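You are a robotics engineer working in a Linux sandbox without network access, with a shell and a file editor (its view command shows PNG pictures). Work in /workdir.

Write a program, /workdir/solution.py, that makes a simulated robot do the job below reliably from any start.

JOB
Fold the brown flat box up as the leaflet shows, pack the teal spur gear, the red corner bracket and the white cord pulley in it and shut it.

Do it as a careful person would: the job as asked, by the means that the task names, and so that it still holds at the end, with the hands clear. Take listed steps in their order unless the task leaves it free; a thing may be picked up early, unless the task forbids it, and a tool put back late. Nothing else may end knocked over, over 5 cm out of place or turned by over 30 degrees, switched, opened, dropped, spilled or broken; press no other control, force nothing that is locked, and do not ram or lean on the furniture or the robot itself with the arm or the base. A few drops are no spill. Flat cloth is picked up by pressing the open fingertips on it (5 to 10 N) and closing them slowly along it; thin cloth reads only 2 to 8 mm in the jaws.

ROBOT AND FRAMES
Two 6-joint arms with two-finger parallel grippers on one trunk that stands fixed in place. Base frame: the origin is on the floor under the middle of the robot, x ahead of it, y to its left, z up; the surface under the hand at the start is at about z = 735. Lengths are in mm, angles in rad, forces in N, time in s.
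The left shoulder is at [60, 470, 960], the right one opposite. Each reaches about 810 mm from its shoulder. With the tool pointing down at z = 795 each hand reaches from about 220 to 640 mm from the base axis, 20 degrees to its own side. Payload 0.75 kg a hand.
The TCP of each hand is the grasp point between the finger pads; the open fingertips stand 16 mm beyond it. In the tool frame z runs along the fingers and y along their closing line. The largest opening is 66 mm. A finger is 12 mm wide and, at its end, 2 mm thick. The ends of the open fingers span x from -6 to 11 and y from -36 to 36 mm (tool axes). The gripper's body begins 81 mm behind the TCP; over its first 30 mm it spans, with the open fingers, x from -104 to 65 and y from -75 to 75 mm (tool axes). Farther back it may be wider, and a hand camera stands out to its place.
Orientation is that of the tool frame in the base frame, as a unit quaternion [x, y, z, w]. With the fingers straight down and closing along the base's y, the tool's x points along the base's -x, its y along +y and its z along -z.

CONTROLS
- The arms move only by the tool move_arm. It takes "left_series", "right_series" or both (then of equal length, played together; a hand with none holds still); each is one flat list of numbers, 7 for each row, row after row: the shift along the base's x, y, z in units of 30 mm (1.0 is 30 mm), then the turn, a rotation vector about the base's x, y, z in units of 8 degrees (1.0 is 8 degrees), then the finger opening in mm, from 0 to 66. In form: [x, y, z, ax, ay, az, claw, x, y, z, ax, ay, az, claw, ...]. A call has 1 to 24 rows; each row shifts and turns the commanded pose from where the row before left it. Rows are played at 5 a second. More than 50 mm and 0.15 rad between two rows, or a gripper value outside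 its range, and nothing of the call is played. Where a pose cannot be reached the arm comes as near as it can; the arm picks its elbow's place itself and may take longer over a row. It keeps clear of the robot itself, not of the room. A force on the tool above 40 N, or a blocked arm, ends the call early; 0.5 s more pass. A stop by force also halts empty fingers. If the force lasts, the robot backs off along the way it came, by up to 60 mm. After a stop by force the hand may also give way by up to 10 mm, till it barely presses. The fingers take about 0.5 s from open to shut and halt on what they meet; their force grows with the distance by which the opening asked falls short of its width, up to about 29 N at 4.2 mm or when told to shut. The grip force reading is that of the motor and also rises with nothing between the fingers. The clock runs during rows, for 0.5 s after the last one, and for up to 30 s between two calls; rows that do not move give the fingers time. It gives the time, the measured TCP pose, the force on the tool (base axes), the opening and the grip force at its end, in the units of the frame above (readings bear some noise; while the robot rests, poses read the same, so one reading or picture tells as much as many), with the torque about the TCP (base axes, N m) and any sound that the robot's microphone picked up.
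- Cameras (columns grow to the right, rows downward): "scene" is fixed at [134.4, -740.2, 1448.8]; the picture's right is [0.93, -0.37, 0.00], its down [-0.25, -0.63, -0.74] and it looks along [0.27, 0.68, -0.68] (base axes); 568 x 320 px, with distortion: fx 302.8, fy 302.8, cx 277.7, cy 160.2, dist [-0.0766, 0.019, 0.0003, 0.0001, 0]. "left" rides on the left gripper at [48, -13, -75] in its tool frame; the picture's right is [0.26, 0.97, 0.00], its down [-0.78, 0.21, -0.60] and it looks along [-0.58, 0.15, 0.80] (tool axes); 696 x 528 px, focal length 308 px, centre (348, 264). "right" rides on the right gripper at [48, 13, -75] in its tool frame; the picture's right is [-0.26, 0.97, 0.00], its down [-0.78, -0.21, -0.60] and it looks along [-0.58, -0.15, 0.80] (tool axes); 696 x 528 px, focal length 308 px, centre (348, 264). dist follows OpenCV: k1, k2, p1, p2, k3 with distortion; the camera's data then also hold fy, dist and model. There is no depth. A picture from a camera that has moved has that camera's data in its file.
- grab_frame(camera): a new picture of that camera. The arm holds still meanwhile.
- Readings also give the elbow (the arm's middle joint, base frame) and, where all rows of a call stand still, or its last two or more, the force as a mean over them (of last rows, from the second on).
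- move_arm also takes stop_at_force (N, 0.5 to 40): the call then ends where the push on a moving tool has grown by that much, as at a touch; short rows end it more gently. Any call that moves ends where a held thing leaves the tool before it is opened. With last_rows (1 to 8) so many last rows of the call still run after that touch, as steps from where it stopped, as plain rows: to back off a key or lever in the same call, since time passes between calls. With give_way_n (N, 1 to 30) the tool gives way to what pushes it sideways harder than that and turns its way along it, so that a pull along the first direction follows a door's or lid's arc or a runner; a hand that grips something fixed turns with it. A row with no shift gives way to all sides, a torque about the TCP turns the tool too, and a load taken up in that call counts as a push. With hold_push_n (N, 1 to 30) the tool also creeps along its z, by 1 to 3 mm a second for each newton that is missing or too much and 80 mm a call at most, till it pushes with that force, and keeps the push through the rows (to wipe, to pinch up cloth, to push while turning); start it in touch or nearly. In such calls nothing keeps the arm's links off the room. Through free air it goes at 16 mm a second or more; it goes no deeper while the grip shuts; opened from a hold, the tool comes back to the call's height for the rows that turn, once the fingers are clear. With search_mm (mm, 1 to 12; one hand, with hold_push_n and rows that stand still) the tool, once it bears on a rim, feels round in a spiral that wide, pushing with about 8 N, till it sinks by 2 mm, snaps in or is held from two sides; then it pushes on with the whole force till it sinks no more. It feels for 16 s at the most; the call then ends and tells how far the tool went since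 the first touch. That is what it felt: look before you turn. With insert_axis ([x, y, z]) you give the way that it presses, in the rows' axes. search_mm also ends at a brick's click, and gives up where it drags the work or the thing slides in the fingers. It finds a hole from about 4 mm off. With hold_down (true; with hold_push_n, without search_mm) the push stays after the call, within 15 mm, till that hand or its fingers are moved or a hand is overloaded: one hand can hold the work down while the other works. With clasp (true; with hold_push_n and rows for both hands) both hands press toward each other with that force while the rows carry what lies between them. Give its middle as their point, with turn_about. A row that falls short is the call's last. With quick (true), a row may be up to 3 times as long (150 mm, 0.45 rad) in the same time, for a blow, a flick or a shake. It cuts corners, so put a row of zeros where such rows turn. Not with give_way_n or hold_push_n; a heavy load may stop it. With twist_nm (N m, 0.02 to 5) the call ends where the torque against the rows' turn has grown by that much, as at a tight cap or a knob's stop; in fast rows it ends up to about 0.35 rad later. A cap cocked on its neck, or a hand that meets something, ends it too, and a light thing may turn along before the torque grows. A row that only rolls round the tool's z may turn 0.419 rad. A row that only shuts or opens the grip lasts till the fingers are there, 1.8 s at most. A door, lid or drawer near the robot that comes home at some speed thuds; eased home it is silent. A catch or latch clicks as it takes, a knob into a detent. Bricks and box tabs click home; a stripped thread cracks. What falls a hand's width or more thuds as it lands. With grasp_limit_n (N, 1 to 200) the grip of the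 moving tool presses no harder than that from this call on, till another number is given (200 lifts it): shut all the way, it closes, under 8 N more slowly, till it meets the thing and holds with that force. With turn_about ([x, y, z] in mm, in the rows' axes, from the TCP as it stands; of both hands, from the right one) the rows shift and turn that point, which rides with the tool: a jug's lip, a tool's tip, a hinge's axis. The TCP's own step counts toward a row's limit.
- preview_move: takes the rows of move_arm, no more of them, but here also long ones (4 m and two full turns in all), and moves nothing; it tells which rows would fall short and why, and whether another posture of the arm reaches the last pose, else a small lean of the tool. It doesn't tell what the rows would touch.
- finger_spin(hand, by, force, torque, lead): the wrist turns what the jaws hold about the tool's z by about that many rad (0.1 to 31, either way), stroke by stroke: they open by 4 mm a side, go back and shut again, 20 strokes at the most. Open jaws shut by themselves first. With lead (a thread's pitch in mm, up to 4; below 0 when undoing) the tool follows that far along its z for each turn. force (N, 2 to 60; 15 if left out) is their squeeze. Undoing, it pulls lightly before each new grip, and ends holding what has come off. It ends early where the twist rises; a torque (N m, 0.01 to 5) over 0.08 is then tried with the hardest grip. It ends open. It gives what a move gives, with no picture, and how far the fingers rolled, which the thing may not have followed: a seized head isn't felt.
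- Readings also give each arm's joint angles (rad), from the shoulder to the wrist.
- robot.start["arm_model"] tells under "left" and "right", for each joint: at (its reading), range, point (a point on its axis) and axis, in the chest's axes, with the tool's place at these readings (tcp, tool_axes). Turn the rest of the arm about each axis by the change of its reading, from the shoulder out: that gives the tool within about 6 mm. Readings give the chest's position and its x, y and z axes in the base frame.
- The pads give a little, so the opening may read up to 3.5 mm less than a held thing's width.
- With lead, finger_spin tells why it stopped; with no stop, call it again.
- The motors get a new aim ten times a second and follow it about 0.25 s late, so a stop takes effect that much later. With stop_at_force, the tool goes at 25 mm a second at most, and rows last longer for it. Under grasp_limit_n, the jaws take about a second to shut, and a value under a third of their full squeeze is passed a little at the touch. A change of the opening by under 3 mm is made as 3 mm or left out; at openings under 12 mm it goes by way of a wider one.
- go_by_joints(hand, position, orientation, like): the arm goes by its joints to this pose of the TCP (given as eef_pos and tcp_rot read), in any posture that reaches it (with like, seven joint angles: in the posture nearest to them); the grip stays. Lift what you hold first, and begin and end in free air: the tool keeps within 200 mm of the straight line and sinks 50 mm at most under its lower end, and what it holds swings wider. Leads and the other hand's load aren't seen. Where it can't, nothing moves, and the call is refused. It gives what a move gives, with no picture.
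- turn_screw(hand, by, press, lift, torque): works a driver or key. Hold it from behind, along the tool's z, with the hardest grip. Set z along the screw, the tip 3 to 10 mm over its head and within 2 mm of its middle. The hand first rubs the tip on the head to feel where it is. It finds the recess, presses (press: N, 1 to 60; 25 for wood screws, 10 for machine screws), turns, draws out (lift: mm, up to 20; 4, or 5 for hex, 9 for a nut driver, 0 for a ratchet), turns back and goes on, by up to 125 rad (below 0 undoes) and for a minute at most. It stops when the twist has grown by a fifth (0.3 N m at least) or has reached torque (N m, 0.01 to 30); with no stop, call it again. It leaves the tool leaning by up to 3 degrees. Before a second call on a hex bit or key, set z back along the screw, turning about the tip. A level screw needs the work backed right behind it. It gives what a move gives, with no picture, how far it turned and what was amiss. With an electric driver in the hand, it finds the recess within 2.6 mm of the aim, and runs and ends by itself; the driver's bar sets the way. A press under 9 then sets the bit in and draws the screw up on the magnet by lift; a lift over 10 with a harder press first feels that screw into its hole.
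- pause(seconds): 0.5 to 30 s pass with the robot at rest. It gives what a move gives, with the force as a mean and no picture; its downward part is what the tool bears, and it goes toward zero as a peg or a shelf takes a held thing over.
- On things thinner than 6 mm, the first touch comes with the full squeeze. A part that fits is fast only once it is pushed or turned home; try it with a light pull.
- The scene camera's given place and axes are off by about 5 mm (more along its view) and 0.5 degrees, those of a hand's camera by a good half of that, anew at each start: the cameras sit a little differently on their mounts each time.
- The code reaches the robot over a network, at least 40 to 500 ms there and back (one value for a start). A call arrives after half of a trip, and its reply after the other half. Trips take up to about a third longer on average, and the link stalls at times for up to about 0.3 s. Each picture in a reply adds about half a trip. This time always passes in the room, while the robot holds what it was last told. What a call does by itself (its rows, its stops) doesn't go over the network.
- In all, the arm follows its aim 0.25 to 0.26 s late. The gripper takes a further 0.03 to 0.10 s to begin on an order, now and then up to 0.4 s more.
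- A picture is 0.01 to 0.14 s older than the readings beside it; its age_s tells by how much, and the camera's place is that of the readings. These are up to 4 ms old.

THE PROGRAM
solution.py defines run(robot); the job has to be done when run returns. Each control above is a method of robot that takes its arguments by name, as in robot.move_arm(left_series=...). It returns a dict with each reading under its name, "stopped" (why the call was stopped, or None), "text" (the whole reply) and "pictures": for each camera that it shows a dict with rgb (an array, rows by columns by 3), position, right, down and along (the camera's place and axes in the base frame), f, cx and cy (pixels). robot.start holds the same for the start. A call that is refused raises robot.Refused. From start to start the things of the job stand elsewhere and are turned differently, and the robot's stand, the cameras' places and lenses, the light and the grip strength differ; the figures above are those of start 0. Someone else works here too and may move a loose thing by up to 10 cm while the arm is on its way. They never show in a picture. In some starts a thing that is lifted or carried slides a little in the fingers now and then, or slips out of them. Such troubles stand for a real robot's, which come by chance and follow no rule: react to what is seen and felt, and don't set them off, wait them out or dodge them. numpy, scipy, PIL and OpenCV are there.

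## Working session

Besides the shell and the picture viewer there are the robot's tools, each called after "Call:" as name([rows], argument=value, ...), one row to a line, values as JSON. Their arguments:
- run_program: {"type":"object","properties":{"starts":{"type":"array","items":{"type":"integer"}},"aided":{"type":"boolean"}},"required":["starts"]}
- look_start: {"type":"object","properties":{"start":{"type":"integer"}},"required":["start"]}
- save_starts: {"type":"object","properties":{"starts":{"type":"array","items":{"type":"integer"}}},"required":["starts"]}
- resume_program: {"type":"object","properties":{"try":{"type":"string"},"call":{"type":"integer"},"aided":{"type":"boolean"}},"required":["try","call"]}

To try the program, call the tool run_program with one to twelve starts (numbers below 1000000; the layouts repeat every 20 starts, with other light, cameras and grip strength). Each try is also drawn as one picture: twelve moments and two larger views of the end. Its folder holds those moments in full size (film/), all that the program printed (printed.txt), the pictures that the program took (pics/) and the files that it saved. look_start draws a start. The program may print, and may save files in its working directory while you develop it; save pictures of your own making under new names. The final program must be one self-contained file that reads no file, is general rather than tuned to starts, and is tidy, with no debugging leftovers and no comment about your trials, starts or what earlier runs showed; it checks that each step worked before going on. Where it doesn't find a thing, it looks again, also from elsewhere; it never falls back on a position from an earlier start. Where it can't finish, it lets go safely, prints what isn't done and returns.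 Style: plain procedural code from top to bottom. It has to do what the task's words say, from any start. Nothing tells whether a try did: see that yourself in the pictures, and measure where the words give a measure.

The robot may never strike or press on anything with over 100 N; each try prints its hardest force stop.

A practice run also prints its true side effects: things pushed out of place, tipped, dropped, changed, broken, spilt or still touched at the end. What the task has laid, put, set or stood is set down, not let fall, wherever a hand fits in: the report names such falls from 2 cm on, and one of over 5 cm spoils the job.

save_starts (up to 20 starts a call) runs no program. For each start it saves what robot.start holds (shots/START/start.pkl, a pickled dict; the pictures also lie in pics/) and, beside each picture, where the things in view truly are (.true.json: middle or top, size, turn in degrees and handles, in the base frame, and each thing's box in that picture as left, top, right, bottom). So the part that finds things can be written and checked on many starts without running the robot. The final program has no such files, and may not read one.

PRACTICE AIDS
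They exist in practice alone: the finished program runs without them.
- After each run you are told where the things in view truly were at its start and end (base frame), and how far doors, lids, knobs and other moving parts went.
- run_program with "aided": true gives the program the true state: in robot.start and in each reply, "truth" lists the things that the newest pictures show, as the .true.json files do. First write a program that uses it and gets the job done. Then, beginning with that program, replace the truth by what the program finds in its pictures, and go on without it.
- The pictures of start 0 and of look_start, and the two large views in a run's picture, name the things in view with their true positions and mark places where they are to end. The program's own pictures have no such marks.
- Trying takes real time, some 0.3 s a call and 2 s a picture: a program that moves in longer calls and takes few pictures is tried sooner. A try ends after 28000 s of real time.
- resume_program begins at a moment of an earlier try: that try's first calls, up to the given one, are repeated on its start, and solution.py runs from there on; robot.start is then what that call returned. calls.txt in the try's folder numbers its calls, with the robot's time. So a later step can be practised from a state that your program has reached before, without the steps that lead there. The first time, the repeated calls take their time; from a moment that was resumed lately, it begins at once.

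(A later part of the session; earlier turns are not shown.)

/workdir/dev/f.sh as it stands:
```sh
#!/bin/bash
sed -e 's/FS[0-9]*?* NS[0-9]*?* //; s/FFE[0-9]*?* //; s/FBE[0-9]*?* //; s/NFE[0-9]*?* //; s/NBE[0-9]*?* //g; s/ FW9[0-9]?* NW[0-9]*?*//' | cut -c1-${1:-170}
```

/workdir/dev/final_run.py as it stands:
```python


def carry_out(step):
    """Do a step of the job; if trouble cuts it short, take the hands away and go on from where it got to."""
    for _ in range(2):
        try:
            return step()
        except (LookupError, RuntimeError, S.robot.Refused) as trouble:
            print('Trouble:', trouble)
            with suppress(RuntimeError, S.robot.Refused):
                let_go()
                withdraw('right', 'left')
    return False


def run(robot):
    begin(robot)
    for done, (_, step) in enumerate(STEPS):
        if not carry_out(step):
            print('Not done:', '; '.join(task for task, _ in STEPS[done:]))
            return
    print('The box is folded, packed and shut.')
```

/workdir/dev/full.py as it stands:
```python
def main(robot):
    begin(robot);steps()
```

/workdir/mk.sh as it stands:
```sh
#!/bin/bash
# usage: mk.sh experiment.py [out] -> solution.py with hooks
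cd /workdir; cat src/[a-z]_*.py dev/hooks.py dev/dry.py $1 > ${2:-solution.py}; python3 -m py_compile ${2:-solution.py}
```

Call:
resume_program(try="064_start37", call=352, aided=true)

```text
start 37: the program ran to its end; ended at 1308 s after 171 calls; force stops 0; side effects: none; picture: runs/066_start37/film.png
truly, at the start (base frame, mm): brown flat box middle [413.0, -158.0, 736.0], turned 151.0 degrees; teal spur gear middle [469.0, 140.0, 743.0], turned 29.0 degrees; brown flat box inside top [412.0, -160.0, 738.0], turned 151.0 degrees; red corner bracket middle [257.0, 184.0, 743.0], turned 136.0 degrees; white cord pulley middle [305.0, 79.0, 743.0], turned -4.0 degrees; brown flat box right side middle [310.0, -100.0, 736.0], turned to 0.0 degrees (shut 90.0, open 0.0); brown flat box right front ear middle [365.0, -2.0, 736.0], turned to -0.0 degrees (shut 90.0, open 0.0); brown flat box right back ear middle [255.0, -198.0, 736.0], turned to 0.0 degrees (shut 90.0, open 0.0); brown flat box back wall middle [357.0, -257.0, 736.0], turned to -0.0 degrees (shut 90.0, open 0.0); brown flat box front wall middle [468.0, -59.0, 736.0], turned to -0.0 degrees (shut 90.0, open 0.0); brown flat box wall top middle [483.0, -33.0, 736.0], turned to -0.0 degrees (shut 90.0, open 0.0); brown flat box inner wall middle [497.0, -8.0, 736.0], turned to -0.0 degrees (shut 90.0, open 0.0); brown flat box left side middle [516.0, -216.0, 736.0], turned to 0.0 degrees (shut 90.0, open 0.0); brown flat box right lid wing middle [208.0, -301.0, 736.0], turned to 0.0 degrees (shut 90.0, open 0.0); brown flat box lid middle [304.0, -351.0, 736.0], turned to 0.0 degrees (shut 90.0, open 0.0); brown flat box left back ear middle [460.0, -314.0, 736.0],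 turned to 0.0 degrees (shut 90.0, open 0.0)
truly, at the end (base frame, mm): brown flat box wall top middle [368.0, 84.0, 790.0], turned to 90.5 degrees (shut 90.0, open 0.0); brown flat box right back ear middle [305.0, -82.0, 763.0], turned to 89.5 degrees (shut 90.0, open 0.0); brown flat box front wall middle [368.0, 88.0, 763.0], turned to 89.5 degrees (shut 90.0, open 0.0); brown flat box inner wall middle [368.0, 81.0, 763.0], turned to 88.7 degrees (shut 90.0, open 0.0); brown flat box lid flap middle [368.0, 76.0, 765.0], turned to 86.6 degrees (shut 90.0, open 0.0); brown flat box back wall middle [367.0, -87.0, 763.0], turned to 87.7 degrees (shut 90.0, open 0.0); brown flat box right side middle [276.0, 1.0, 763.0], turned to 89.4 degrees (shut 90.0, open 0.0); brown flat box right lid wing middle [283.0, -3.0, 768.0], turned to 98.2 degrees (shut 90.0, open 0.0); brown flat box lid middle [368.0, -6.0, 788.0], turned to 93.2 degrees (shut 90.0, open 0.0); brown flat box left lid wing middle [452.0, -3.0, 768.0], turned to 98.3 degrees (shut 90.0, open 0.0); brown flat box left side middle [459.0, 1.0, 763.0], turned to 89.4 degrees (shut 90.0, open 0.0)
truly, parts that move: brown flat box right side turns from 90 (shut) to 0 (open) degrees: 0 at the start, 0 to 89.4 on the way, 89.4 at the end; brown flat box right front ear turns from 90 (shut) to 0 (open) degrees: -0 at the start, -0 to 90.8 on the way, 89.6 at the end; brown flat box right back ear turns from 90 (shut) to 0 (open) degrees: 0 at the start, 0 to 90 on the way, 89.5 at the end; brown flat box back wall turns from 90 (shut) to 0 (open) degrees: -0 at the start, -0 to 90.5 on the way, 87.7 at the end; brown flat box front wall turns from 90 (shut) to 0 (open) degrees: -0 at the start, -0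 to 90.5 on the way, 89.5 at the end; brown flat box wall top turns from 90 (shut) to 0 (open) degrees: -0 at the start, -0 to 90.7 on the way, 90.5 at the end; brown flat box inner wall turns from 90 (shut) to 0 (open) degrees: -0 at the start, -0 to 88.7 on the way, 88.7 at the end; brown flat box left side turns from 90 (shut) to 0 (open) degrees: 0 at the start, 0 to 89.4 on the way, 89.4 at the end
```

```bash
cd /workdir && sed -n '/STEP 7/,/STEP 8/p' runs/066_start37/dbg.txt | grep -v "take over\|^CL\|  !" | dev/f.sh 190 | head -24; sed -n '/STEP 9/,$p' runs/066_start37/dbg.txt | dev/f.sh 200 | head -6;  tail -4 runs/066_start37/dbg.txt | dev/f.sh 220
```

```text
#### STEP 7 fold the wings and the flap in t 832.0 real 2
('pinched', 1.8) r 119.4,-203.5,134.9 e 1.6,-0.9,4.0 F4 T[370,-22,-1 FW90 WT91 IW88 BW39 L15]
over r 70.5,-185.0,152.3 e -5.2,3.4,3.1 F11 T[370,-23,-1 FW90 WT91 IW89 BW48 L4 FW125 FL-24]
bent r 96.5,-199.9,189.9 e -0.8,-0.8,1.0 F5 T[370,-24,-1 FW90 WT91 IW89 BW38 L9? FW73 FL-11]
astride r 78.3,-192.3,145.2 e -1.8,-0.7,-0.6 F10 T[370,-24,-1 FW90 WT91 IW89 BW30 L10 FW73 FL-11]
('squeezed', 45.4, 0.1) r 64.0,-186.6,144.9 e 1.7,-5.6,0.3 F11 T[370,-24,-1 FW90 WT91 IW89 BW30 L10 FW73 FL-11]
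('squeezed', 12.6, 0.1) r 57.2,-199.5,139.8 e -1.6,-0.5,-0.2 F10 T[370,-24,-1 FW90 WT91 IW89 BW30 L10 FW73 FL-11]
('held', 0.1) r 56.9,-199.9,140.2 e -1.3,-0.1,-0.7 F7 T[370,-24,-1 FW90 WT91 IW89 BW30 L10 FW73 FL-11]
TROUBLE fold_wing ('far wing',) the far wing was not between the fingers T[370,-24,-1 FW90 WT91 IW89 BW30 L10? FW73? FL-11]
  scan 37.9 -> {'back wall': 36, 'lid': 0} 26501.0
look right True 88 E[370.5,-15.0,-1.1 FW90 WT90 IW90 BW30 L9 FW70 FL-10] T[370,-20,-1 FS89? NS89? FFE90? FBE87 NFE90 FW90 WT91 IW89 BW30 L10 FW73 FL-11]
astride r 76.6,-222.2,118.1 e -0.1,-1.3,-0.1 F9 T[370,-20,-1 FW90 WT91 IW89 BW33 L10 FW73 FL-11]
('squeezed', 45.7, 1.3) r 69.0,-221.5,120.6 e -3.3,-1.3,-1.8 F14 T[370,-20,-1 FW90 WT91 IW89 BW34 L10 FW118 FL-9]
('squeezed', 11.5, 3.1) r 57.6,-230.0,110.1 e -2.0,1.0,1.2 F4 T[370,-18,-2 FW90 WT91 IW89 BW28 L11 FW165 FL-8]
('held', 3.4) r 56.6,-230.4,109.4 e -1.0,1.4,1.9 F4 T[370,-17,-2 FW90 WT91 IW89 BW27 L11 FW165 FL-7]
wing r 95.9,-322.8,147.5 e 0.8,-0.2,-1.4 F5 T[370,-17,-2 FW90 WT91 IW89 BW30 L11? FW99? FL-8]
look right True 83 E[369.9,-8.4,-1.6 FW90 WT90 IW90 BW30 L9 FW98 FL-10] T[370,-16,-2 FS89? NS89? FFE90? FBE87 NFE90 FW90 WT91 IW89 BW30 L11 FW99 FL-8]
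('pinched', 1.8) r -117.9,-232.2,109.0 e -3.1,-0.6,0.7 F4 T[370,-16,-2 FW90 WT91 IW89 BW29 L10 FW99? FL-8]
over r -69.8,-218.8,127.7 e 4.5,3.8,3.9 F15 T[370,-15,-2 FW90 WT91 IW89 BW37 FL-26]
bent r -93.9,-243.6,160.4 e -1.7,1.0,0.6 F7 T[371,-15,-2 FW90 WT91 IW89 BW36 L4? FL-12]
astride r -75.1,-223.5,117.8 e -1.3,0.2,0.4 F7 T[371,-15,-2 FW90 WT91 IW89 BW37 L6 FL-12]
('squeezed', 45.7, 1.5) r -66.8,-220.2,118.7 e 1.1,-2.5,0.3 F11 T[371,-15,-2 FW90 WT91 IW89 BW35 L9 FL-8]
('squeezed', 11.2, 2.2) r -58.7,-227.4,110.8 e 3.1,-1.4,0.7 F6 T[370,-14,-1 FW90 WT91 IW89 BW32 L7 FL-6]
('held', 2.3) r -58.0,-227.2,110.9 e 2.4,-1.6,0.6 F4 T[370,-14,-1 FW90 WT91 IW89 BW32 L7 FL-6]
#### STEP 9 shut the lid t 1229.8 real 403
look left True 72 E[369.0,-7.5,-0.1 FW90 WT90 IW90 BW30 L9 FL53] T[369,-13,-1 FS89 NS89 FFE90? FBE87 NFE90 FW90 WT91 IW89 BW32? L8 FW99 NW98 FL56]
behind r 0.4,-309.2,64.2 e -0.4,0.2,1.1 F7 l 0.6,71.5,55.7 e -0.6,-0.5,2.1 F22 T[369,-13,-1 FW90 WT91 IW89 BW32? L8 FL56]
upright r -3.1,-90.8,74.6 e 3.1,0.9,1.0 F9 l 0.6,71.4,55.8 e -0.6,-0.4,2.0 F22 T[370,-13,0 FW90 WT91 IW89 BW88 L26 FL56?]
tipped r 0.8,-69.7,52.1 e -0.8,6.2,3.4 F16 l 0.7,71.4,55.7 e -0.7,-0.4,2.1 F20 T[370,-13,0 FW90 WT91 IW89 BW90 L59 FL56]
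eased r -0.0,-71.3,50.3 e 0.8,1.6,1.8 F8 l 0.6,71.4,55.8 e -0.6,-0.4,2.0 F21 T[370,-13,0 FW90 WT91 IW89 BW90 L60 FL56]
look left True 66 E[362.9,5.9,0.2 FW90 WT90 IW90 BW87 L95 FL70] T[368,1,0 FS89 NS89 FFE90? FBE90? NFE90 FW90 WT90 IW89 BW88 L93 FW98 NW98 FL87]
#### RESULT 9 True E[362.9,5.9,0.2 FW90 WT90 IW90 BW87 L95 FL70] T[368,1,0 FS89? NS89 FFE90? FBE90 NFE90 FW90 WT90 IW89 BW88 L93 FW98? NW98 FL87]
== checkpoint s9 call 171
real 547 calls 171
```

```bash
cd /workdir && cat src/i_parts.py && cat src/f_steps.py
```

```text
# ---------------------------------------------------------------- the three parts

# outline: length, width and height of what shows from above; berth: place in the box; level: of the fingertips
PARTS = {
    'red corner bracket': SimpleNamespace(outline=(56, 30, 6), berth=(0, -40), level=4, squeeze=FULL_SQUEEZE),
    'teal spur gear': SimpleNamespace(outline=(47, 47, 5), berth=(-29, 16), level=4, squeeze=FULL_SQUEEZE),
    # held gently by its upper flange, as a fingertip that reaches down to the lower one can wedge in the groove
    'white cord pulley': SimpleNamespace(outline=(42, 42, 16), berth=(31, 16), level=10, squeeze=12),
}
CELL = 5.0
PACKING_LEAN = 14


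def part_mask(view, name):
    r, g, b = np.moveaxis(view.rgb, 2, 0)
    if 'teal' in name:
        mask = (r < 0.55 * g) & (b > 0.7 * g) & (g > 30)
    elif 'red' in name:
        mask = (r > 2 * g) & (b > 0.85 * g) & (r > 40)
    else:
        ground = view.mat + view.card
        around = cv2.blur(ground * g, (121, 121)) / (cv2.blur(ground, (121, 121)) + 1e-6)
        mask = (r > 0.88 * g) & (r < 1.18 * g) & (b > 0.8 * g) & (b < 1.15 * g) & (g > 1.3 * around)
    return cv2.morphologyEx(mask.astype(np.uint8), cv2.MORPH_CLOSE, np.ones((5, 5)))


def on_level(view, uv, height):
    """Where the rays through these pixels of a hand's view meet a level plane over the table."""
    R, place = camera(view, S.x)
    rays = np.c_[(uv - view.centre) / view.focal, np.ones(len(uv))] @ R.T
    return (place + rays * (TABLE + height - place[2]) / np.minimum(rays[:, 2:], -0.05))[:, :2]


def see_part(view, name):
    """The patch of a view that is most like this part: its place, its heading and how far it is from whole."""
    length, width, height = PARTS[name].outline
    patches = []
    for contour in cv2.findContours(part_mask(view, name), cv2.RETR_EXTERNAL, cv2.CHAIN_APPROX_NONE)[0]:
        if cv2.contourArea(contour) < 120:
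            continue
        rim = contour[:, 0].astype(float)
        middle, (a, b), turn = cv2.minAreaRect(on_level(view, rim, height).astype(np.float32))
        outward = rim - rim.mean(0)
        ring = rim + outward * (0.35 + 3 / (np.linalg.norm(outward, axis=1)[:, None] + 1e-6))
        misfit = abs(max(a, b) - length) + abs(min(a, b) - width)
        hidden = np.mean(sample(view.free, rim + 0.1 * outward, 0) == 0)
        if (misfit < 30 and max(a, b) < length + 16 and sample(view.mat + view.card, ring, 0).mean() > 0.4
                and 150 < middle[0] < 780 and -250 < middle[1] < 480):
            patches.append(SimpleNamespace(place=np.array([*middle, TABLE]), heading=turn + 90 * (a < b),
                                           flaw=misfit + 100 * hidden))
    return min(patches, key=lambda patch: patch.flaw, default=None)


def survey():
    """Look over the table's left half: where the parts lie, and where there is bare mat or card."""
    S.parts, mat, card = {}, 0, 0
    for x, y, yaw in ((290, 300, -75), (290, 130, -70), (430, 170, -45), (450, 260, -15)):
        go_to('left', aim([x, y, TABLE + 215], tool(yaw), OPEN), 200)
        view = snap('left')
        mat, card = mat + from_above(view, view.mat, 0, CELL)[0], card + from_above(view, view.card, 3, CELL)[0]
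        for name in PARTS:
            seen = [p for p in (see_part(view, name), S.parts.get(name)) if p]
            if seen:
                S.parts[name] = min(seen, key=lambda patch: patch.flaw)
    S.cells = np.stack(np.meshgrid(*from_above(view, view.mat, 0, CELL)[1:], indexing='ij'), -1)
    S.mat, S.card = cv2.morphologyEx((mat > 0.7).astype(np.uint8), cv2.MORPH_OPEN, np.ones((5, 5))) > 0, card > 0.7
    patches = cv2.connectedComponents(S.mat.astype(np.uint8))[1]
    if not patches.any():
        raise LookupError('the mat is not to be found')
    S.table = cv2.convexHull(S.cells[patches == np.bincount(patches[S.mat]).argmax()].astype(np.float32))
    return len(S.parts) == len(PARTS)


def on_plate(tip, R):
    """How far the gripper's body would come into the room that the robot's own base plate needs."""
    corners = np.array([(x, side * y, -96) for x, y in ((-106, 23), (-22, 75), (22, 75), (66, 24)) for side in (1, -1)])
    x, _, z = (tip + corners @ R.T).T
    return max(0, np.minimum(186 - x, 843 - z).max())


def grip_axes(name, part, like=None):
    """Lean and tool axes for taking a part: the closing line level and across a flat side, the fingers over the
    table and clear of the other parts, and if it can be, much like some given axes."""
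    radial, choices = heading('left', part.place), []
    if 'bracket' in name:
        turns = [((part.heading + 90 * k - radial + 180) % 360 - 180, 14 * (k % 2)) for k in range(4)]
    else:
        turns = [(turn, 0) for turn in range(-75, 76, 15)]
    others = [p.place for n, p in S.parts.items() if n != name]
    for (turn, cost), lean in ((t, lean) for t in turns for lean in (PACKING_LEAN, 20, 26, 32, 38)):
        R = tool(radial + turn, lean, radial + turn)
        if abs(turn) <= 105 and all(reachable('left', part.place + z * UP, R) for z in (0, 60)):
            for finger in (part.place + side * 38 * R[:, 1] for side in (1, -1)):
                cost += sum(max(0, 42 - np.linalg.norm(finger - place)) for place in others)
                cost += 3 * np.clip(-cv2.pointPolygonTest(S.table, tuple(finger[:2].tolist()), True), 0, 10)
            cost += 0 if like is None else 8 * np.linalg.norm(unrot(R @ like.T))
            choices.append((cost + lean + 0.05 * abs(turn) + 3 * on_plate(part.place, R), lean, R))
    return min(choices, key=lambda choice: choice[0])[1:] if choices else (None, None)


def holding():
    return S.reply['left_opening'] > 10


def pick(name):
    """Take a part with the left hand, looking again from close by.  Gives the tool's lean, or None."""
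    for _ in range(6):
        if name not in S.parts:
            survey()
            continue
        part = S.parts.pop(name)
        lean, R = grip_axes(name, part)
        if R is None:
            continue
        go_to('left', aim(part.place + 80 * UP, R, OPEN), 110)
        near = see_part(snap('left'), name)
        if near and np.linalg.norm(near.place - part.place) < 25:
            part = near
            lean, R = grip_axes(name, part, R)
            if R is None:
                continue
            move(free=True, left=aim(part.place + 40 * UP, R, OPEN))
            near = see_part(snap('left'), name)
        if near is None:
            continue
        S.parts[name] = near
        turned = abs((near.heading - part.heading + 90) % 180 - 90) * ('bracket' in name)
        if np.linalg.norm(near.place - part.place) > 8 or turned > 12:
            continue
        low = near.place + (PARTS[name].level + 3 * inside(near.place)) * UP
        move(step=8, left=[aim(low + 25 * UP, R, OPEN), aim(low, R, OPEN)])
        rep(('down', name, lean), 'left')
        move(wait=5, squeeze=PARTS[name].squeeze, left=aim(low, R, 0))
        rep(('gripped', S.reply['left_opening']), 'left')
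        if holding() and move(step=10, carrying=True, left=aim(low + 20 * UP, R, 0)) and holding():
            return lean
        move(wait=2, squeeze=FULL_SQUEEZE, left=aim(*S.aim['left'][:2], OPEN))
    return None


def release(name, low, R, grip):
    """Open, rise a little and see that the part stays behind; if it clings to a finger, strip it off."""
    for again in range(4):
        if again:
            move(step=4, left=aim(low, R, grip))
            move(wait=5, squeeze=8, left=aim(low, R, 0))
        move(wait=2, squeeze=FULL_SQUEEZE, left=aim(low, R, grip))
        if again:
            move(step=4, left=[aim(low, R, grip, -force * UP) for force in (5 * again, 0)])
        move(step=4, left=aim(low + 20 * UP, R, grip))
        lying = see_part(snap('left'), name)
        say('released', name, lying and (lying.place - low)[:2], lying and lying.flaw, D.truth[name]['centre'])
        if lying and np.linalg.norm((lying.place - low)[:2]) < 14:
            return


def set_down(name, place, R, height):
    """Carry the part in the left hand to a place, lower it till it stands and let go."""
    grip = min(OPEN, S.reply['left_opening'] + 22)
    low = place + PARTS[name].level * UP
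    arrived = (go_to('left', aim(low + 14 * UP, R, 0), height, carrying=True)
               and move(step=3, carrying=True, left=aim(low, R, 0, -2 * UP)) and holding())
    rep(('set', name, arrived, S.reply['left_opening']), 'left')
    if arrived:
        release(name, low, R, grip)
    else:
        move(wait=2, squeeze=FULL_SQUEEZE, left=aim(*S.aim['left'][:2], grip))
    place, R = S.aim['left'][:2]
    move(step=15, left=aim([*place[:2], max(place[2] + 10, TABLE + 80)], R, grip))
    S.parts[name].place = np.array([*place[:2], TABLE])
    return arrived


def inside(place):
    x, y, _ = in_box(place)
    return abs(x) < 88 and abs(y) < 85


def clearance_from(mask):
    """For each cell of the table's map, the distance to the nearest marked one."""
    return cv2.distanceTransform((~mask).astype(np.uint8), cv2.DIST_L2, 5) * CELL


def cell_of(points):
    return np.round((np.asarray(points)[..., :2] - S.cells[0, 0]) / CELL).astype(np.int32)


def swept(start, goal, extra=None):
    """The cells that the box covers on its way to a pose, and an extra outline there."""
    mask, x = np.zeros(S.mat.shape, np.uint8), S.x.copy()
    for x[BOX] in route(start, goal):
        cv2.fillConvexPoly(mask, cv2.convexHull(cell_of(placed(x, EDGE, EDGE_PANEL))[:, ::-1].copy()), 1)
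    if extra:
        cv2.fillConvexPoly(mask, cell_of(np.array(extra) @ rot_z(goal[2])[:2, :2].T + goal[:2])[:, ::-1].copy(), 1)
    return mask > 0


def free_spot(name, now, later):
    """The place on the mat that has most room for this part, off the zone needed now and, if it can be, later."""
    distances = {n: np.linalg.norm(S.cells - p.place[:2], axis=2) for n, p in S.parts.items()}
    table = S.mat | (np.min(list(distances.values()), 0) < 48)
    table = cv2.morphologyEx(table.astype(np.uint8), cv2.MORPH_CLOSE, np.ones((3, 3))) > 0
    room, level = clearance_from(~table), clearance_from(~(table | S.card))
    reach = np.linalg.norm(S.cells - SHOULDER['left'][:2], axis=2)
    ahead = np.clip(cell_of(S.cells + (S.cells - SHOULDER['left'][:2]) * (55 / (reach + 1))[..., None]), 0,
                    np.array(reach.shape) - 1)
    others = np.min([d for n, d in distances.items() if n != name], 0)
    margin = np.min([room - 35, clearance_from(now) - 38, others - 60, 620 - reach, reach - 280,
                     20 * level[ahead[..., 0], ahead[..., 1]] - 1], 0)
    score = np.minimum(margin, 12) + 0.2 * np.minimum(clearance_from(later), 50) - 0.01 * distances[name]
    best = np.unravel_index(score.argmax(), score.shape)
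    return np.array([*S.cells[best], TABLE]) if margin[best] > -4 else None


def shift_part(name, now, later):
    """Put a part on a free spot, where it is out of the way and within easy reach."""
    for _ in range(3):
        lean = pick(name)
        if lean is None:
            return False
        spot = free_spot(name, now, later)
        say('spot', name, spot)
        if spot is None:
            set_down(name, S.parts[name].place, S.aim['left'][1], 20)
            return False
        radial = heading('left', spot)
        if set_down(name, spot, tool(radial, lean, radial), 30 if angle('far side') < 10 else 75):
            S.parts[name].heading = radial
            return True
    return False


def clear_away(now, later):
    """Move the parts that lie in the zone where the box is about to be worked on."""
    room = clearance_from(now)
    for _ in range(4):
        if len(S.parts) < len(PARTS) and not survey():
            continue
        in_way = [name for name, part in S.parts.items()
                  if room[tuple(cell_of(part.place))] < PARTS[name].outline[0] / 2 + 7]
        say('in way', in_way, parts_report())
        if not in_way:
            return True
        for name in in_way:
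            shift_part(name, now, later)
        survey()
    return False


def pack(name):
    """Set a part down in its place in the box."""
    for _ in range(4):
        if name in S.parts and grip_axes(name, S.parts[name])[0] != PACKING_LEAN:
            zone = swept(S.x[BOX], S.x[BOX])
            shift_part(name, zone, zone)
        lean = pick(name)
        if lean is None:
            return False
        if lean > PACKING_LEAN:
            set_down(name, S.parts[name].place, S.aim['left'][1], 20)
        elif set_down(name, at(*PARTS[name].berth, 3), box_tool(-90, lean, -90), 75):
            return True
    return False
# ---------------------------------------------------------------- the leaflet's steps


def fold_side(name):
    m = PANELS[name][1][0]
    hand, holder = ('right', 'left')[::m]
    half = 90 - 90 * m
    hold(holder, 5 - 45 * m - 10 * (m < 0) - 5 * (m > 0), -30 * m, box_tool(half - 90, 29, half - 50))
    fold_flat(name, hand, holder, -48 * m, -70 * m, 53, half + 90, 88)
    for ear in (name.replace('side', 'front ear'), name.replace('side', 'back ear')):
        expect(ear, -12, 8)
    withdraw(hand)


def fold_ears(names):
    """Fold in these ears, which are at one end of the box."""
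    end = PANELS[names[0]][1][1]
    hand, holder = ('left', 'right')[::end]
    hold(holder, 0, -180 * end, box_tool(0, 5, 90 * end), 12)
    for name in names:
        m = PANELS[PANELS[name][0]][1][0]
        bend(hand, name, (125 * m, 123 * end), 90 + 90 * m, 87)
    withdraw(hand)


def rolling(wall, roll):
    """The left hand's aim with the front wall and the inner wall folded so far: the finger that is
    nearer to the box pushes the inner wall, the other one backs the front wall."""
    out, top, felt = box_axes()[:, 1], min(90, 0.65 * roll), S.felt['left']
    turn, shift = frame_with('inner wall', {'front wall': wall, 'wall top': top, 'inner wall': roll - top})
    along, across = turn[:, 1], turn[:, 2]
    edge = turn @ [45, 197.5, -HALF_CARD] + shift + felt
    lean = np.interp(roll, (80, 110), (24, 0))
    if wall + roll < 90:
        place = edge - 14 * UP
        place[2] = max(place[2], TABLE + 1 + felt[2])
    else:
        place = edge - np.interp(roll, (90, 155), (14, 5)) * along
    place += np.interp(roll, (60, 120), (2, 0)) * out
    if wall < 90:
        way = unit(0.18 * UP - out)
        lever = np.cross(edge - at(0, 86.5 if wall else 143, HALF_CARD), way) @ box_axes()[:, 0]
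        force = way * YIELD * min(1, roll / 38) / lever
    else:
        force = (across * YIELD / 38 - out * np.interp(roll, (70, 155), (0, 8))
                 - UP * np.interp(roll, (100, 155), (0, 4)))
    span = (88 - in_box(place)[1]) / np.cos(lean * DEG)
    grip = np.interp(roll, (45, 60, 80, 100), (0, 62, 62, span)) if roll < 100 else span
    return by_finger(place, box_tool(0, lean, -90), -out, grip, force)


def backing(wall, push=0.0):
    """The left hand's aim with its lower finger against the front wall and the other one over the inner wall."""
    turn, shift = frame_with('front wall', {'front wall': wall})
    place = turn @ [45, 124, -HALF_CARD] + shift
    return by_finger(place, box_tool(0, 40, -90), box_axes()[:, 1], OPEN, push * turn[:, 2])


def get_under_inner_wall():
    """Crease the inner wall till it stands off the mat, and push the left fingers under it."""
    raise_edge('left', 'right', at(0, 143, HALF_CARD), box_axes()[:, 1], 54.5, box_tool(0, 5, -90), 12, 45, 38)
    for name in ('front wall', 'wall top', 'inner wall'):
        expect(name, 4, 5)
    rep('lifted', 'left')
    R = box_tool(0, 24, -90)
    go_to('left', aim(at(45, 208, 12) + S.felt['left'], R, 0), 40)
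    move(step=4, left=aim(at(45, 208, 1) + S.felt['left'], R, 0))
    work('left', 'right', [rolling(0, r) for r in range(10, 46, 5)], step=8)
    rep('first leg', 'left', 'right')


def press_wall_top(y):
    """Press the right hand on the top of the wall that the left one pinches, till the tabs click.  The pinch is
    eased by turns, as its pads hold the inner wall up.  Tells whether the fingertips stayed on the top."""
    pinch, R = S.aim['left'][:2]
    top, pressing = at(-62, in_box(where('left'))[1] + y, 57), box_tool(90, 22, 35)
    move(free=True, right=[aim(top + z * UP, pressing, 0) for z in (18, 9)])
    move(step=4, right=[aim(top, pressing, 0, -force * UP) for force in (0, 8)])
    rep('on top', 'left', 'right')
    for force, grip in ((force, grip) for force in (20, 20, 23, 25, 27) for grip in (0, 14)):
        if where('right')[2] < TABLE + 52:
            move(left=aim(pinch, R, 0), right=aim(where('right'), pressing, 0))
            move(right=aim(where('right') - pressing[:, 2] * (TABLE + 78 - where('right')[2]), pressing, 0))
            return False
        if not S.clicked:
            move(wait=3, left=aim(pinch, R, grip), right=aim(top, pressing, 0, -force * UP))
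            rep(('press', force, S.reply['left_opening']), 'left', 'right')
    move(right=aim(top, pressing, 0, -3 * UP))
    return True


def lock_inner_wall():
    """Squeeze the inner wall upright and press its tabs home in their slots."""
    R, felt = S.aim['left'][1], S.felt['left']
    for again in range(3):
        if again:
            work('left', 'right', [rolling(90, r) for r in (135, 115, *range(120, 156, 5))], step=8)
        move(wait=4, left=aim(at(45, 83, 9) + felt, R, 0))
        rep(('shut', S.reply['left_opening']), 'left')
        if S.reply['left_opening'] < 16:
            break
    if not 5 < S.reply['left_opening'] < 16:
        raise RuntimeError('the front wall is not between the fingers')
    move(left=aim(at(45, in_box(where('left'))[1], 9) + felt, R, 0), right=aim(*S.aim['right'][:3]))
    move(right=[aim(at(-10, -85, 75), S.aim['right'][1], 0), aim(at(-62, -85, 85), box_tool(90, 22, 35), 0)])
    on_top = any(press_wall_top(y) for y in (-1.5, 2, -5))
    S.x[BOX][:2] += box_axes()[:2, 1] * (in_box(where('left'))[1] - 83)
    move(wait=3, left=aim(at(45, 81, 9) + felt, R, 40))
    rep('open', 'left', 'right')
    move(left=[aim(at(*p), R, 40) for p in ((58, 83, 22), (82, 83, 72), (90, 200, 120))])
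    withdraw('left')
    if S.clicked:
        move(wait=8, right=aim(*S.aim['right'][:3], -21 * UP * on_top))
        rep('home', 'right')
        for name in ('front wall', 'wall top', 'inner wall'):
            expect(name, 90, 0.5)


def roll_front_wall():
    """Fold the front wall up and roll the inner wall in over the ears, going on from how far they are folded."""
    hold('right', 0, -44, box_tool(0, 30, 90))
    wall, roll = angle('front wall'), angle('wall top') + angle('inner wall')
    S.clicked = False
    if wall < 25:
        get_under_inner_wall()
    else:
        place, R, grip, _ = backing(wall) if roll > 75 else rolling(wall, roll)
        go_to('left', aim(place + 45 * box_axes()[:, 1], R, grip))
    if wall >= 25 and roll > 75:
        legs = [[backing(w, push) for w, push in np.linspace((wall, 0), (90, 5), 8)]
                + [rolling(90, r) for r in range(115, 156, 5)]]
    else:
        legs = [[rolling(w, 45) for w in np.linspace(wall + 5, 90, 18)],
                [rolling(90, r) for r in range(50, 81, 5)], [rolling(90, r) for r in range(85, 156, 5)]]
    for leg in legs:
        work('left', 'right', leg, step=8)
        rep(('leg', S.reply['left_opening']), 'left', 'right')
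    for name, degrees in states_of('front wall')[4].items():
        expect(name, degrees, 5)
    lock_inner_wall()
    clear_report('front wall')
```

```bash
cd /workdir && python3 dev/build_final.py && cp solution.py tmp/final_v2.py && rm -rf tmp/src_v2 && cp -r src tmp/src_v2 && ./mk.sh dev/full.py
```

```text
unused top set()
1653 lines; long: []
```

Call:
run_program(starts=[200,201,202,203,204,205,207,209,211,214,216,219], aided=true)

```text
start 200: the program ran to its end; ended at 1216 s after 473 calls; force stops 0; side effects: none; picture: runs/067_start200/film.png
truly, at the start (base frame, mm): brown flat box middle [399.0, -103.0, 736.0], turned -178.0 degrees; teal spur gear middle [566.0, 233.0, 743.0], turned -23.0 degrees; brown flat box inside top [399.0, -104.0, 738.0], turned -178.0 degrees; red corner bracket middle [398.0, 203.0, 743.0], turned -174.0 degrees; white cord pulley middle [473.0, 208.0, 743.0], turned -98.0 degrees; brown flat box right side middle [281.0, -107.0, 736.0], turned to 0.0 degrees (shut 90.0, open 0.0); brown flat box front wall middle [395.0, 11.0, 736.0], turned to -0.0 degrees (shut 90.0, open 0.0); brown flat box right front ear middle [277.0, 6.0, 736.0], turned to -0.0 degrees (shut 90.0, open 0.0); brown flat box wall top middle [393.0, 40.0, 736.0], turned to -0.0 degrees (shut 90.0, open 0.0); brown flat box back wall middle [403.0, -216.0, 736.0], turned to -0.0 degrees (shut 90.0, open 0.0); brown flat box right back ear middle [285.0, -219.0, 736.0], turned to 0.0 degrees (shut 90.0, open 0.0); brown flat box inner wall middle [392.0, 70.0, 736.0], turned to -0.0 degrees (shut 90.0, open 0.0); brown flat box left side middle [517.0, -98.0, 736.0], turned to 0.0 degrees (shut 90.0, open 0.0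); brown flat box left front ear middle [513.0, 14.0, 736.0], turned to -0.0 degrees (shut 90.0, open 0.0); brown flat box left back ear middle [521.0, -211.0, 736.0], turned to 0.0 degrees (shut 90.0, open 0.0); brown flat box lid middle [407.0, -324.0, 736.0], turned to 0.0 degrees (shut 90.0, open 0.0)
truly, at the end (base frame, mm): brown flat box right back ear middle [308.0, -81.0, 763.0], turned to 89.5 degrees (shut 90.0, open 0.0); brown flat box wall top middle [370.0, 87.0, 790.0], turned to 87.8 degrees (shut 90.0, open 0.0); brown flat box back wall middle [371.0, -85.0, 763.0], turned to 87.7 degrees (shut 90.0, open 0.0); brown flat box front wall middle [370.0, 90.0, 763.0], turned to 89.5 degrees (shut 90.0, open 0.0); brown flat box inner wall middle [370.0, 83.0, 764.0], turned to 91.4 degrees (shut 90.0, open 0.0); brown flat box lid flap middle [370.0, 78.0, 765.0], turned to 86.6 degrees (shut 90.0, open 0.0); brown flat box lid middle [370.0, -4.0, 788.0], turned to 93.2 degrees (shut 90.0, open 0.0); brown flat box right lid wing middle [285.0, -1.0, 768.0], turned to 95.8 degrees (shut 90.0, open 0.0); brown flat box right side middle [279.0, 3.0, 763.0], turned to 89.4 degrees (shut 90.0, open 0.0); brown flat box left lid wing middle [455.0, -1.0, 768.0], turned to 96.8 degrees (shut 90.0, open 0.0); brown flat box left side middle [462.0, 3.0, 763.0], turned to 89.4 degrees (shut 90.0, open 0.0)
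truly, parts that move: brown flat box right side turns from 90 (shut) to 0 (open) degrees: 0 at the start, 0 to 144.9 on the way, 89.4 at the end; brown flat box front wall turns from 90 (shut) to 0 (open) degrees: -0 at the start, -1.1 to 90.6 on the way, 89.5 at the end; brown flat box right front ear turns from 90 (shut) to 0 (open) degrees: -0 at the start, -24 to 146.9 on the way, 89.6 at the end; brown flat box wall top turns from 90 (shut) to 0 (open) degrees: -0 at the start, -0.1 to 88 on the way, 87.8 at the end; brown flat box back wall turns from 90 (shut) to 0 (open) degrees: -0 at the start, -1.7 to 90.5 on the way, 87.7 at the end; brown flat box right back ear turns from 90 (shut) to 0 (open) degrees: 0 at the start, -23.9 to 146.7 on the way, 89.5 at the end; brown flat box inner wall turns from 90 (shut) to 0 (open) degrees: -0 at the start, -0 to 120.9 on the way, 91.4 at the end; brown flat box left side turns from 90 (shut) to 0 (open) degrees: 0 at the start, 0 to 146.4 on the way, 89.4 at the end

start 201: the program ran to its end; ended at 1271 s after 462 calls; force stops 0; side effects: none; picture: runs/067_start201/film.png
truly, at the start (base frame, mm): brown flat box middle [395.0, -16.0, 736.0], turned 153.0 degrees; teal spur gear middle [349.0, 333.0, 743.0], turned 104.0 degrees; brown flat box inside top [395.0, -18.0, 738.0], turned 153.0 degrees; red corner bracket middle [526.0, 231.0, 743.0], turned -34.0 degrees; white cord pulley middle [376.0, 248.0, 743.0], turned -49.0 degrees; brown flat box back wall middle [344.0, -117.0, 736.0], turned to -0.0 degrees (shut 90.0, open 0.0); brown flat box right side middle [290.0, 37.0, 736.0], turned to 0.0 degrees (shut 90.0, open 0.0); brown flat box right back ear middle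 [239.0, -63.0, 736.0], turned to 0.0 degrees (shut 90.0, open 0.0); brown flat box front wall middle [447.0, 85.0, 736.0], turned to -0.0 degrees (shut 90.0, open 0.0); brown flat box left side middle [501.0, -70.0, 736.0], turned to -0.0 degrees (shut 90.0, open 0.0); brown flat box right front ear middle [341.0, 137.0, 736.0], turned to -0.0 degrees (shut 90.0, open 0.0); brown flat box left back ear middle [449.0, -170.0, 736.0], turned to 0.0 degrees (shut 90.0, open 0.0); brown flat box wall top middle [460.0, 111.0, 736.0], turned to -0.0 degrees (shut 90.0, open 0.0); brown flat box lid middle [295.0, -214.0, 736.0], turned to -0.0 degrees (shut 90.0, open 0.0); brown flat box right lid wing middle [197.0, -168.0, 736.0], turned to 0.0 degrees (shut 90.0, open 0.0); brown flat box inner wall middle [474.0, 137.0, 736.0], turned to -0.0 degrees (shut 90.0, open 0.0)
truly, at the end (base frame, mm): brown flat box right back ear middle [304.0, -85.0, 763.0], turned to 89.5 degrees (shut 90.0, open 0.0); brown flat box wall top middle [369.0, 81.0, 789.0], turned to 94.6 degrees (shut 90.0, open 0.0); brown flat box back wall middle [366.0, -90.0, 763.0], turned to 87.7 degrees (shut 90.0, open 0.0); brown flat box front wall middle [369.0, 84.0, 763.0], turned to 89.5 degrees (shut 90.0, open 0.0); brown flat box inner wall middle [369.0, 77.0, 763.0], turned to 84.6 degrees (shut 90.0, open 0.0); brown flat box lid flap middle [369.0, 72.0, 764.0], turned to 86.3 degrees (shut 90.0, open 0.0); brown flat box lid middle [368.0, -10.0, 788.0], turned to 93.5 degrees (shut 90.0, open 0.0); brown flat box right lid wing middle [283.0, -5.0, 767.0], turned to 95.3 degrees (shut 90.0, open 0.0); brown flat box right side middle [276.0, -1.0, 763.0], turned to 89.8 degrees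 (shut 90.0, open 0.0); brown flat box left lid wing middle [452.0, -9.0, 767.0], turned to 97.0 degrees (shut 90.0, open 0.0); brown flat box left side middle [459.0, -5.0, 763.0], turned to 90.0 degrees (shut 90.0, open 0.0)
truly, parts that move: brown flat box back wall turns from 90 (shut) to 0 (open) degrees: -0 at the start, -2 to 90.5 on the way, 87.7 at the end; brown flat box right side turns from 90 (shut) to 0 (open) degrees: 0 at the start, 0 to 145.3 on the way, 89.8 at the end; brown flat box right back ear turns from 90 (shut) to 0 (open) degrees: 0 at the start, -25 to 146.4 on the way, 89.5 at the end; brown flat box front wall turns from 90 (shut) to 0 (open) degrees: -0 at the start, -0.4 to 90.5 on the way, 89.5 at the end; brown flat box left side turns from 90 (shut) to 0 (open) degrees: -0 at the start, -0 to 149.4 on the way, 90 at the end; brown flat box right front ear turns from 90 (shut) to 0 (open) degrees: -0 at the start, -25 to 146.5 on the way, 89.6 at the end; brown flat box left back ear turns from 90 (shut) to 0 (open) degrees: 0 at the start, -38.1 to 147.4 on the way, 89.5 at the end; brown flat box wall top turns from 90 (shut) to 0 (open) degrees: -0 at the start, -0.1 to 97.7 on the way, 94.6 at the end

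start 202: the program ran to its end; ended at 1363 s after 496 calls; force stops 0; side effects: none; picture: runs/067_start202/film.png
truly, at the start (base frame, mm): brown flat box middle [450.0, -174.0, 736.0], turned 177.0 degrees; teal spur gear middle [376.0, 187.0, 743.0], turned -83.0 degrees; brown flat box inside top [450.0, -175.0, 738.0], turned 177.0 degrees; red corner bracket middle [464.0, 91.0, 743.0], turned -105.0 degrees; white cord pulley middle [568.0, 148.0, 743.0], turned 25.0 degrees; brown flat box inner wall middle [458.0, -1.0, 736.0], turned to -0.0 degrees (shut 90.0, open 0.0); brown flat box right side middle [332.0, -168.0, 736.0], turned to 0.0 degrees (shut 90.0, open 0.0); brown flat box wall top middle [457.0, -31.0, 736.0], turned to -0.0 degrees (shut 90.0, open 0.0); brown flat box right front ear middle [337.0, -55.0, 736.0], turned to -0.0 degrees (shut 90.0, open 0.0); brown flat box right back ear middle [326.0, -280.0, 736.0], turned to 0.0 degrees (shut 90.0, open 0.0); brown flat box front wall middle [455.0, -60.0, 736.0], turned to -0.0 degrees (shut 90.0, open 0.0); brown flat box back wall middle [444.0, -287.0, 736.0], turned to -0.0 degrees (shut 90.0, open 0.0); brown flat box left front ear middle [573.0, -67.0, 736.0], turned to -0.0 degrees (shut 90.0, open 0.0); brown flat box right lid wing middle [331.0, -393.0, 736.0], turned to 0.0 degrees (shut 90.0, open 0.0); brown flat box left side middle [568.0, -179.0, 736.0], turned to 0.0 degrees (shut 90.0, open 0.0); brown flat box lid middle [439.0, -395.0, 736.0], turned to 0.0 degrees (shut 90.0, open 0.0)
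truly, at the end (base frame, mm): brown flat box wall top middle [378.0, 85.0, 790.0], turned to 88.0 degrees (shut 90.0, open 0.0); brown flat box right back ear middle [317.0, -82.0, 763.0], turned to 89.5 degrees (shut 90.0, open 0.0); brown flat box back wall middle [379.0, -86.0, 763.0], turned to 87.7 degrees (shut 90.0, open 0.0); brown flat box front wall middle [378.0, 89.0, 763.0], turned to 89.5 degrees (shut 90.0, open 0.0); brown flat box inner wall middle [378.0, 81.0, 764.0], turned to 91.2 degrees (shut 90.0, open 0.0); brown flat box lid flap middle [378.0, 77.0, 765.0], turned to 86.8 degrees (shut 90.0, open 0.0); brown flat box right lid wing middle [294.0, -3.0, 768.0], turned to 96.8 degrees (shut 90.0, open 0.0); brown flat box lid middle [379.0, -5.0, 788.0], turned to 93.0 degrees (shut 90.0, open 0.0); brown flat box right side middle [287.0, 1.0, 763.0], turned to 89.4 degrees (shut 90.0, open 0.0); brown flat box left lid wing middle [463.0, -2.0, 768.0], turned to 97.0 degrees (shut 90.0, open 0.0); brown flat box left side middle [471.0, 2.0, 763.0], turned to 89.4 degrees (shut 90.0, open 0.0)
truly, parts that move: brown flat box inner wall turns from 90 (shut) to 0 (open) degrees: -0 at the start, -0 to 121.4 on the way, 91.2 at the end; brown flat box right side turns from 90 (shut) to 0 (open) degrees: 0 at the start, 0 to 145.7 on the way, 89.4 at the end; brown flat box wall top turns from 90 (shut) to 0 (open) degrees: -0 at the start, -0.1 to 88.4 on the way, 88 at the end; brown flat box right front ear turns from 90 (shut) to 0 (open) degrees: -0 at the start, -26.3 to 146.8 on the way, 89.6 at the end; brown flat box right back ear turns from 90 (shut) to 0 (open) degrees: 0 at the start, -26.3 to 146.9 on the way, 89.5 at the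 end; brown flat box front wall turns from 90 (shut) to 0 (open) degrees: -0 at the start, -0.7 to 90.5 on the way, 89.5 at the end; brown flat box back wall turns from 90 (shut) to 0 (open) degrees: -0 at the start, -1.1 to 90.5 on the way, 87.7 at the end; brown flat box left front ear turns from 90 (shut) to 0 (open) degrees: -0 at the start, -33.3 to 147 on the way, 89.6 at the end

start 203: the program ran to its end; ended at 1186 s after 502 calls; force stops 0; side effects: none; picture: runs/067_start203/film.png
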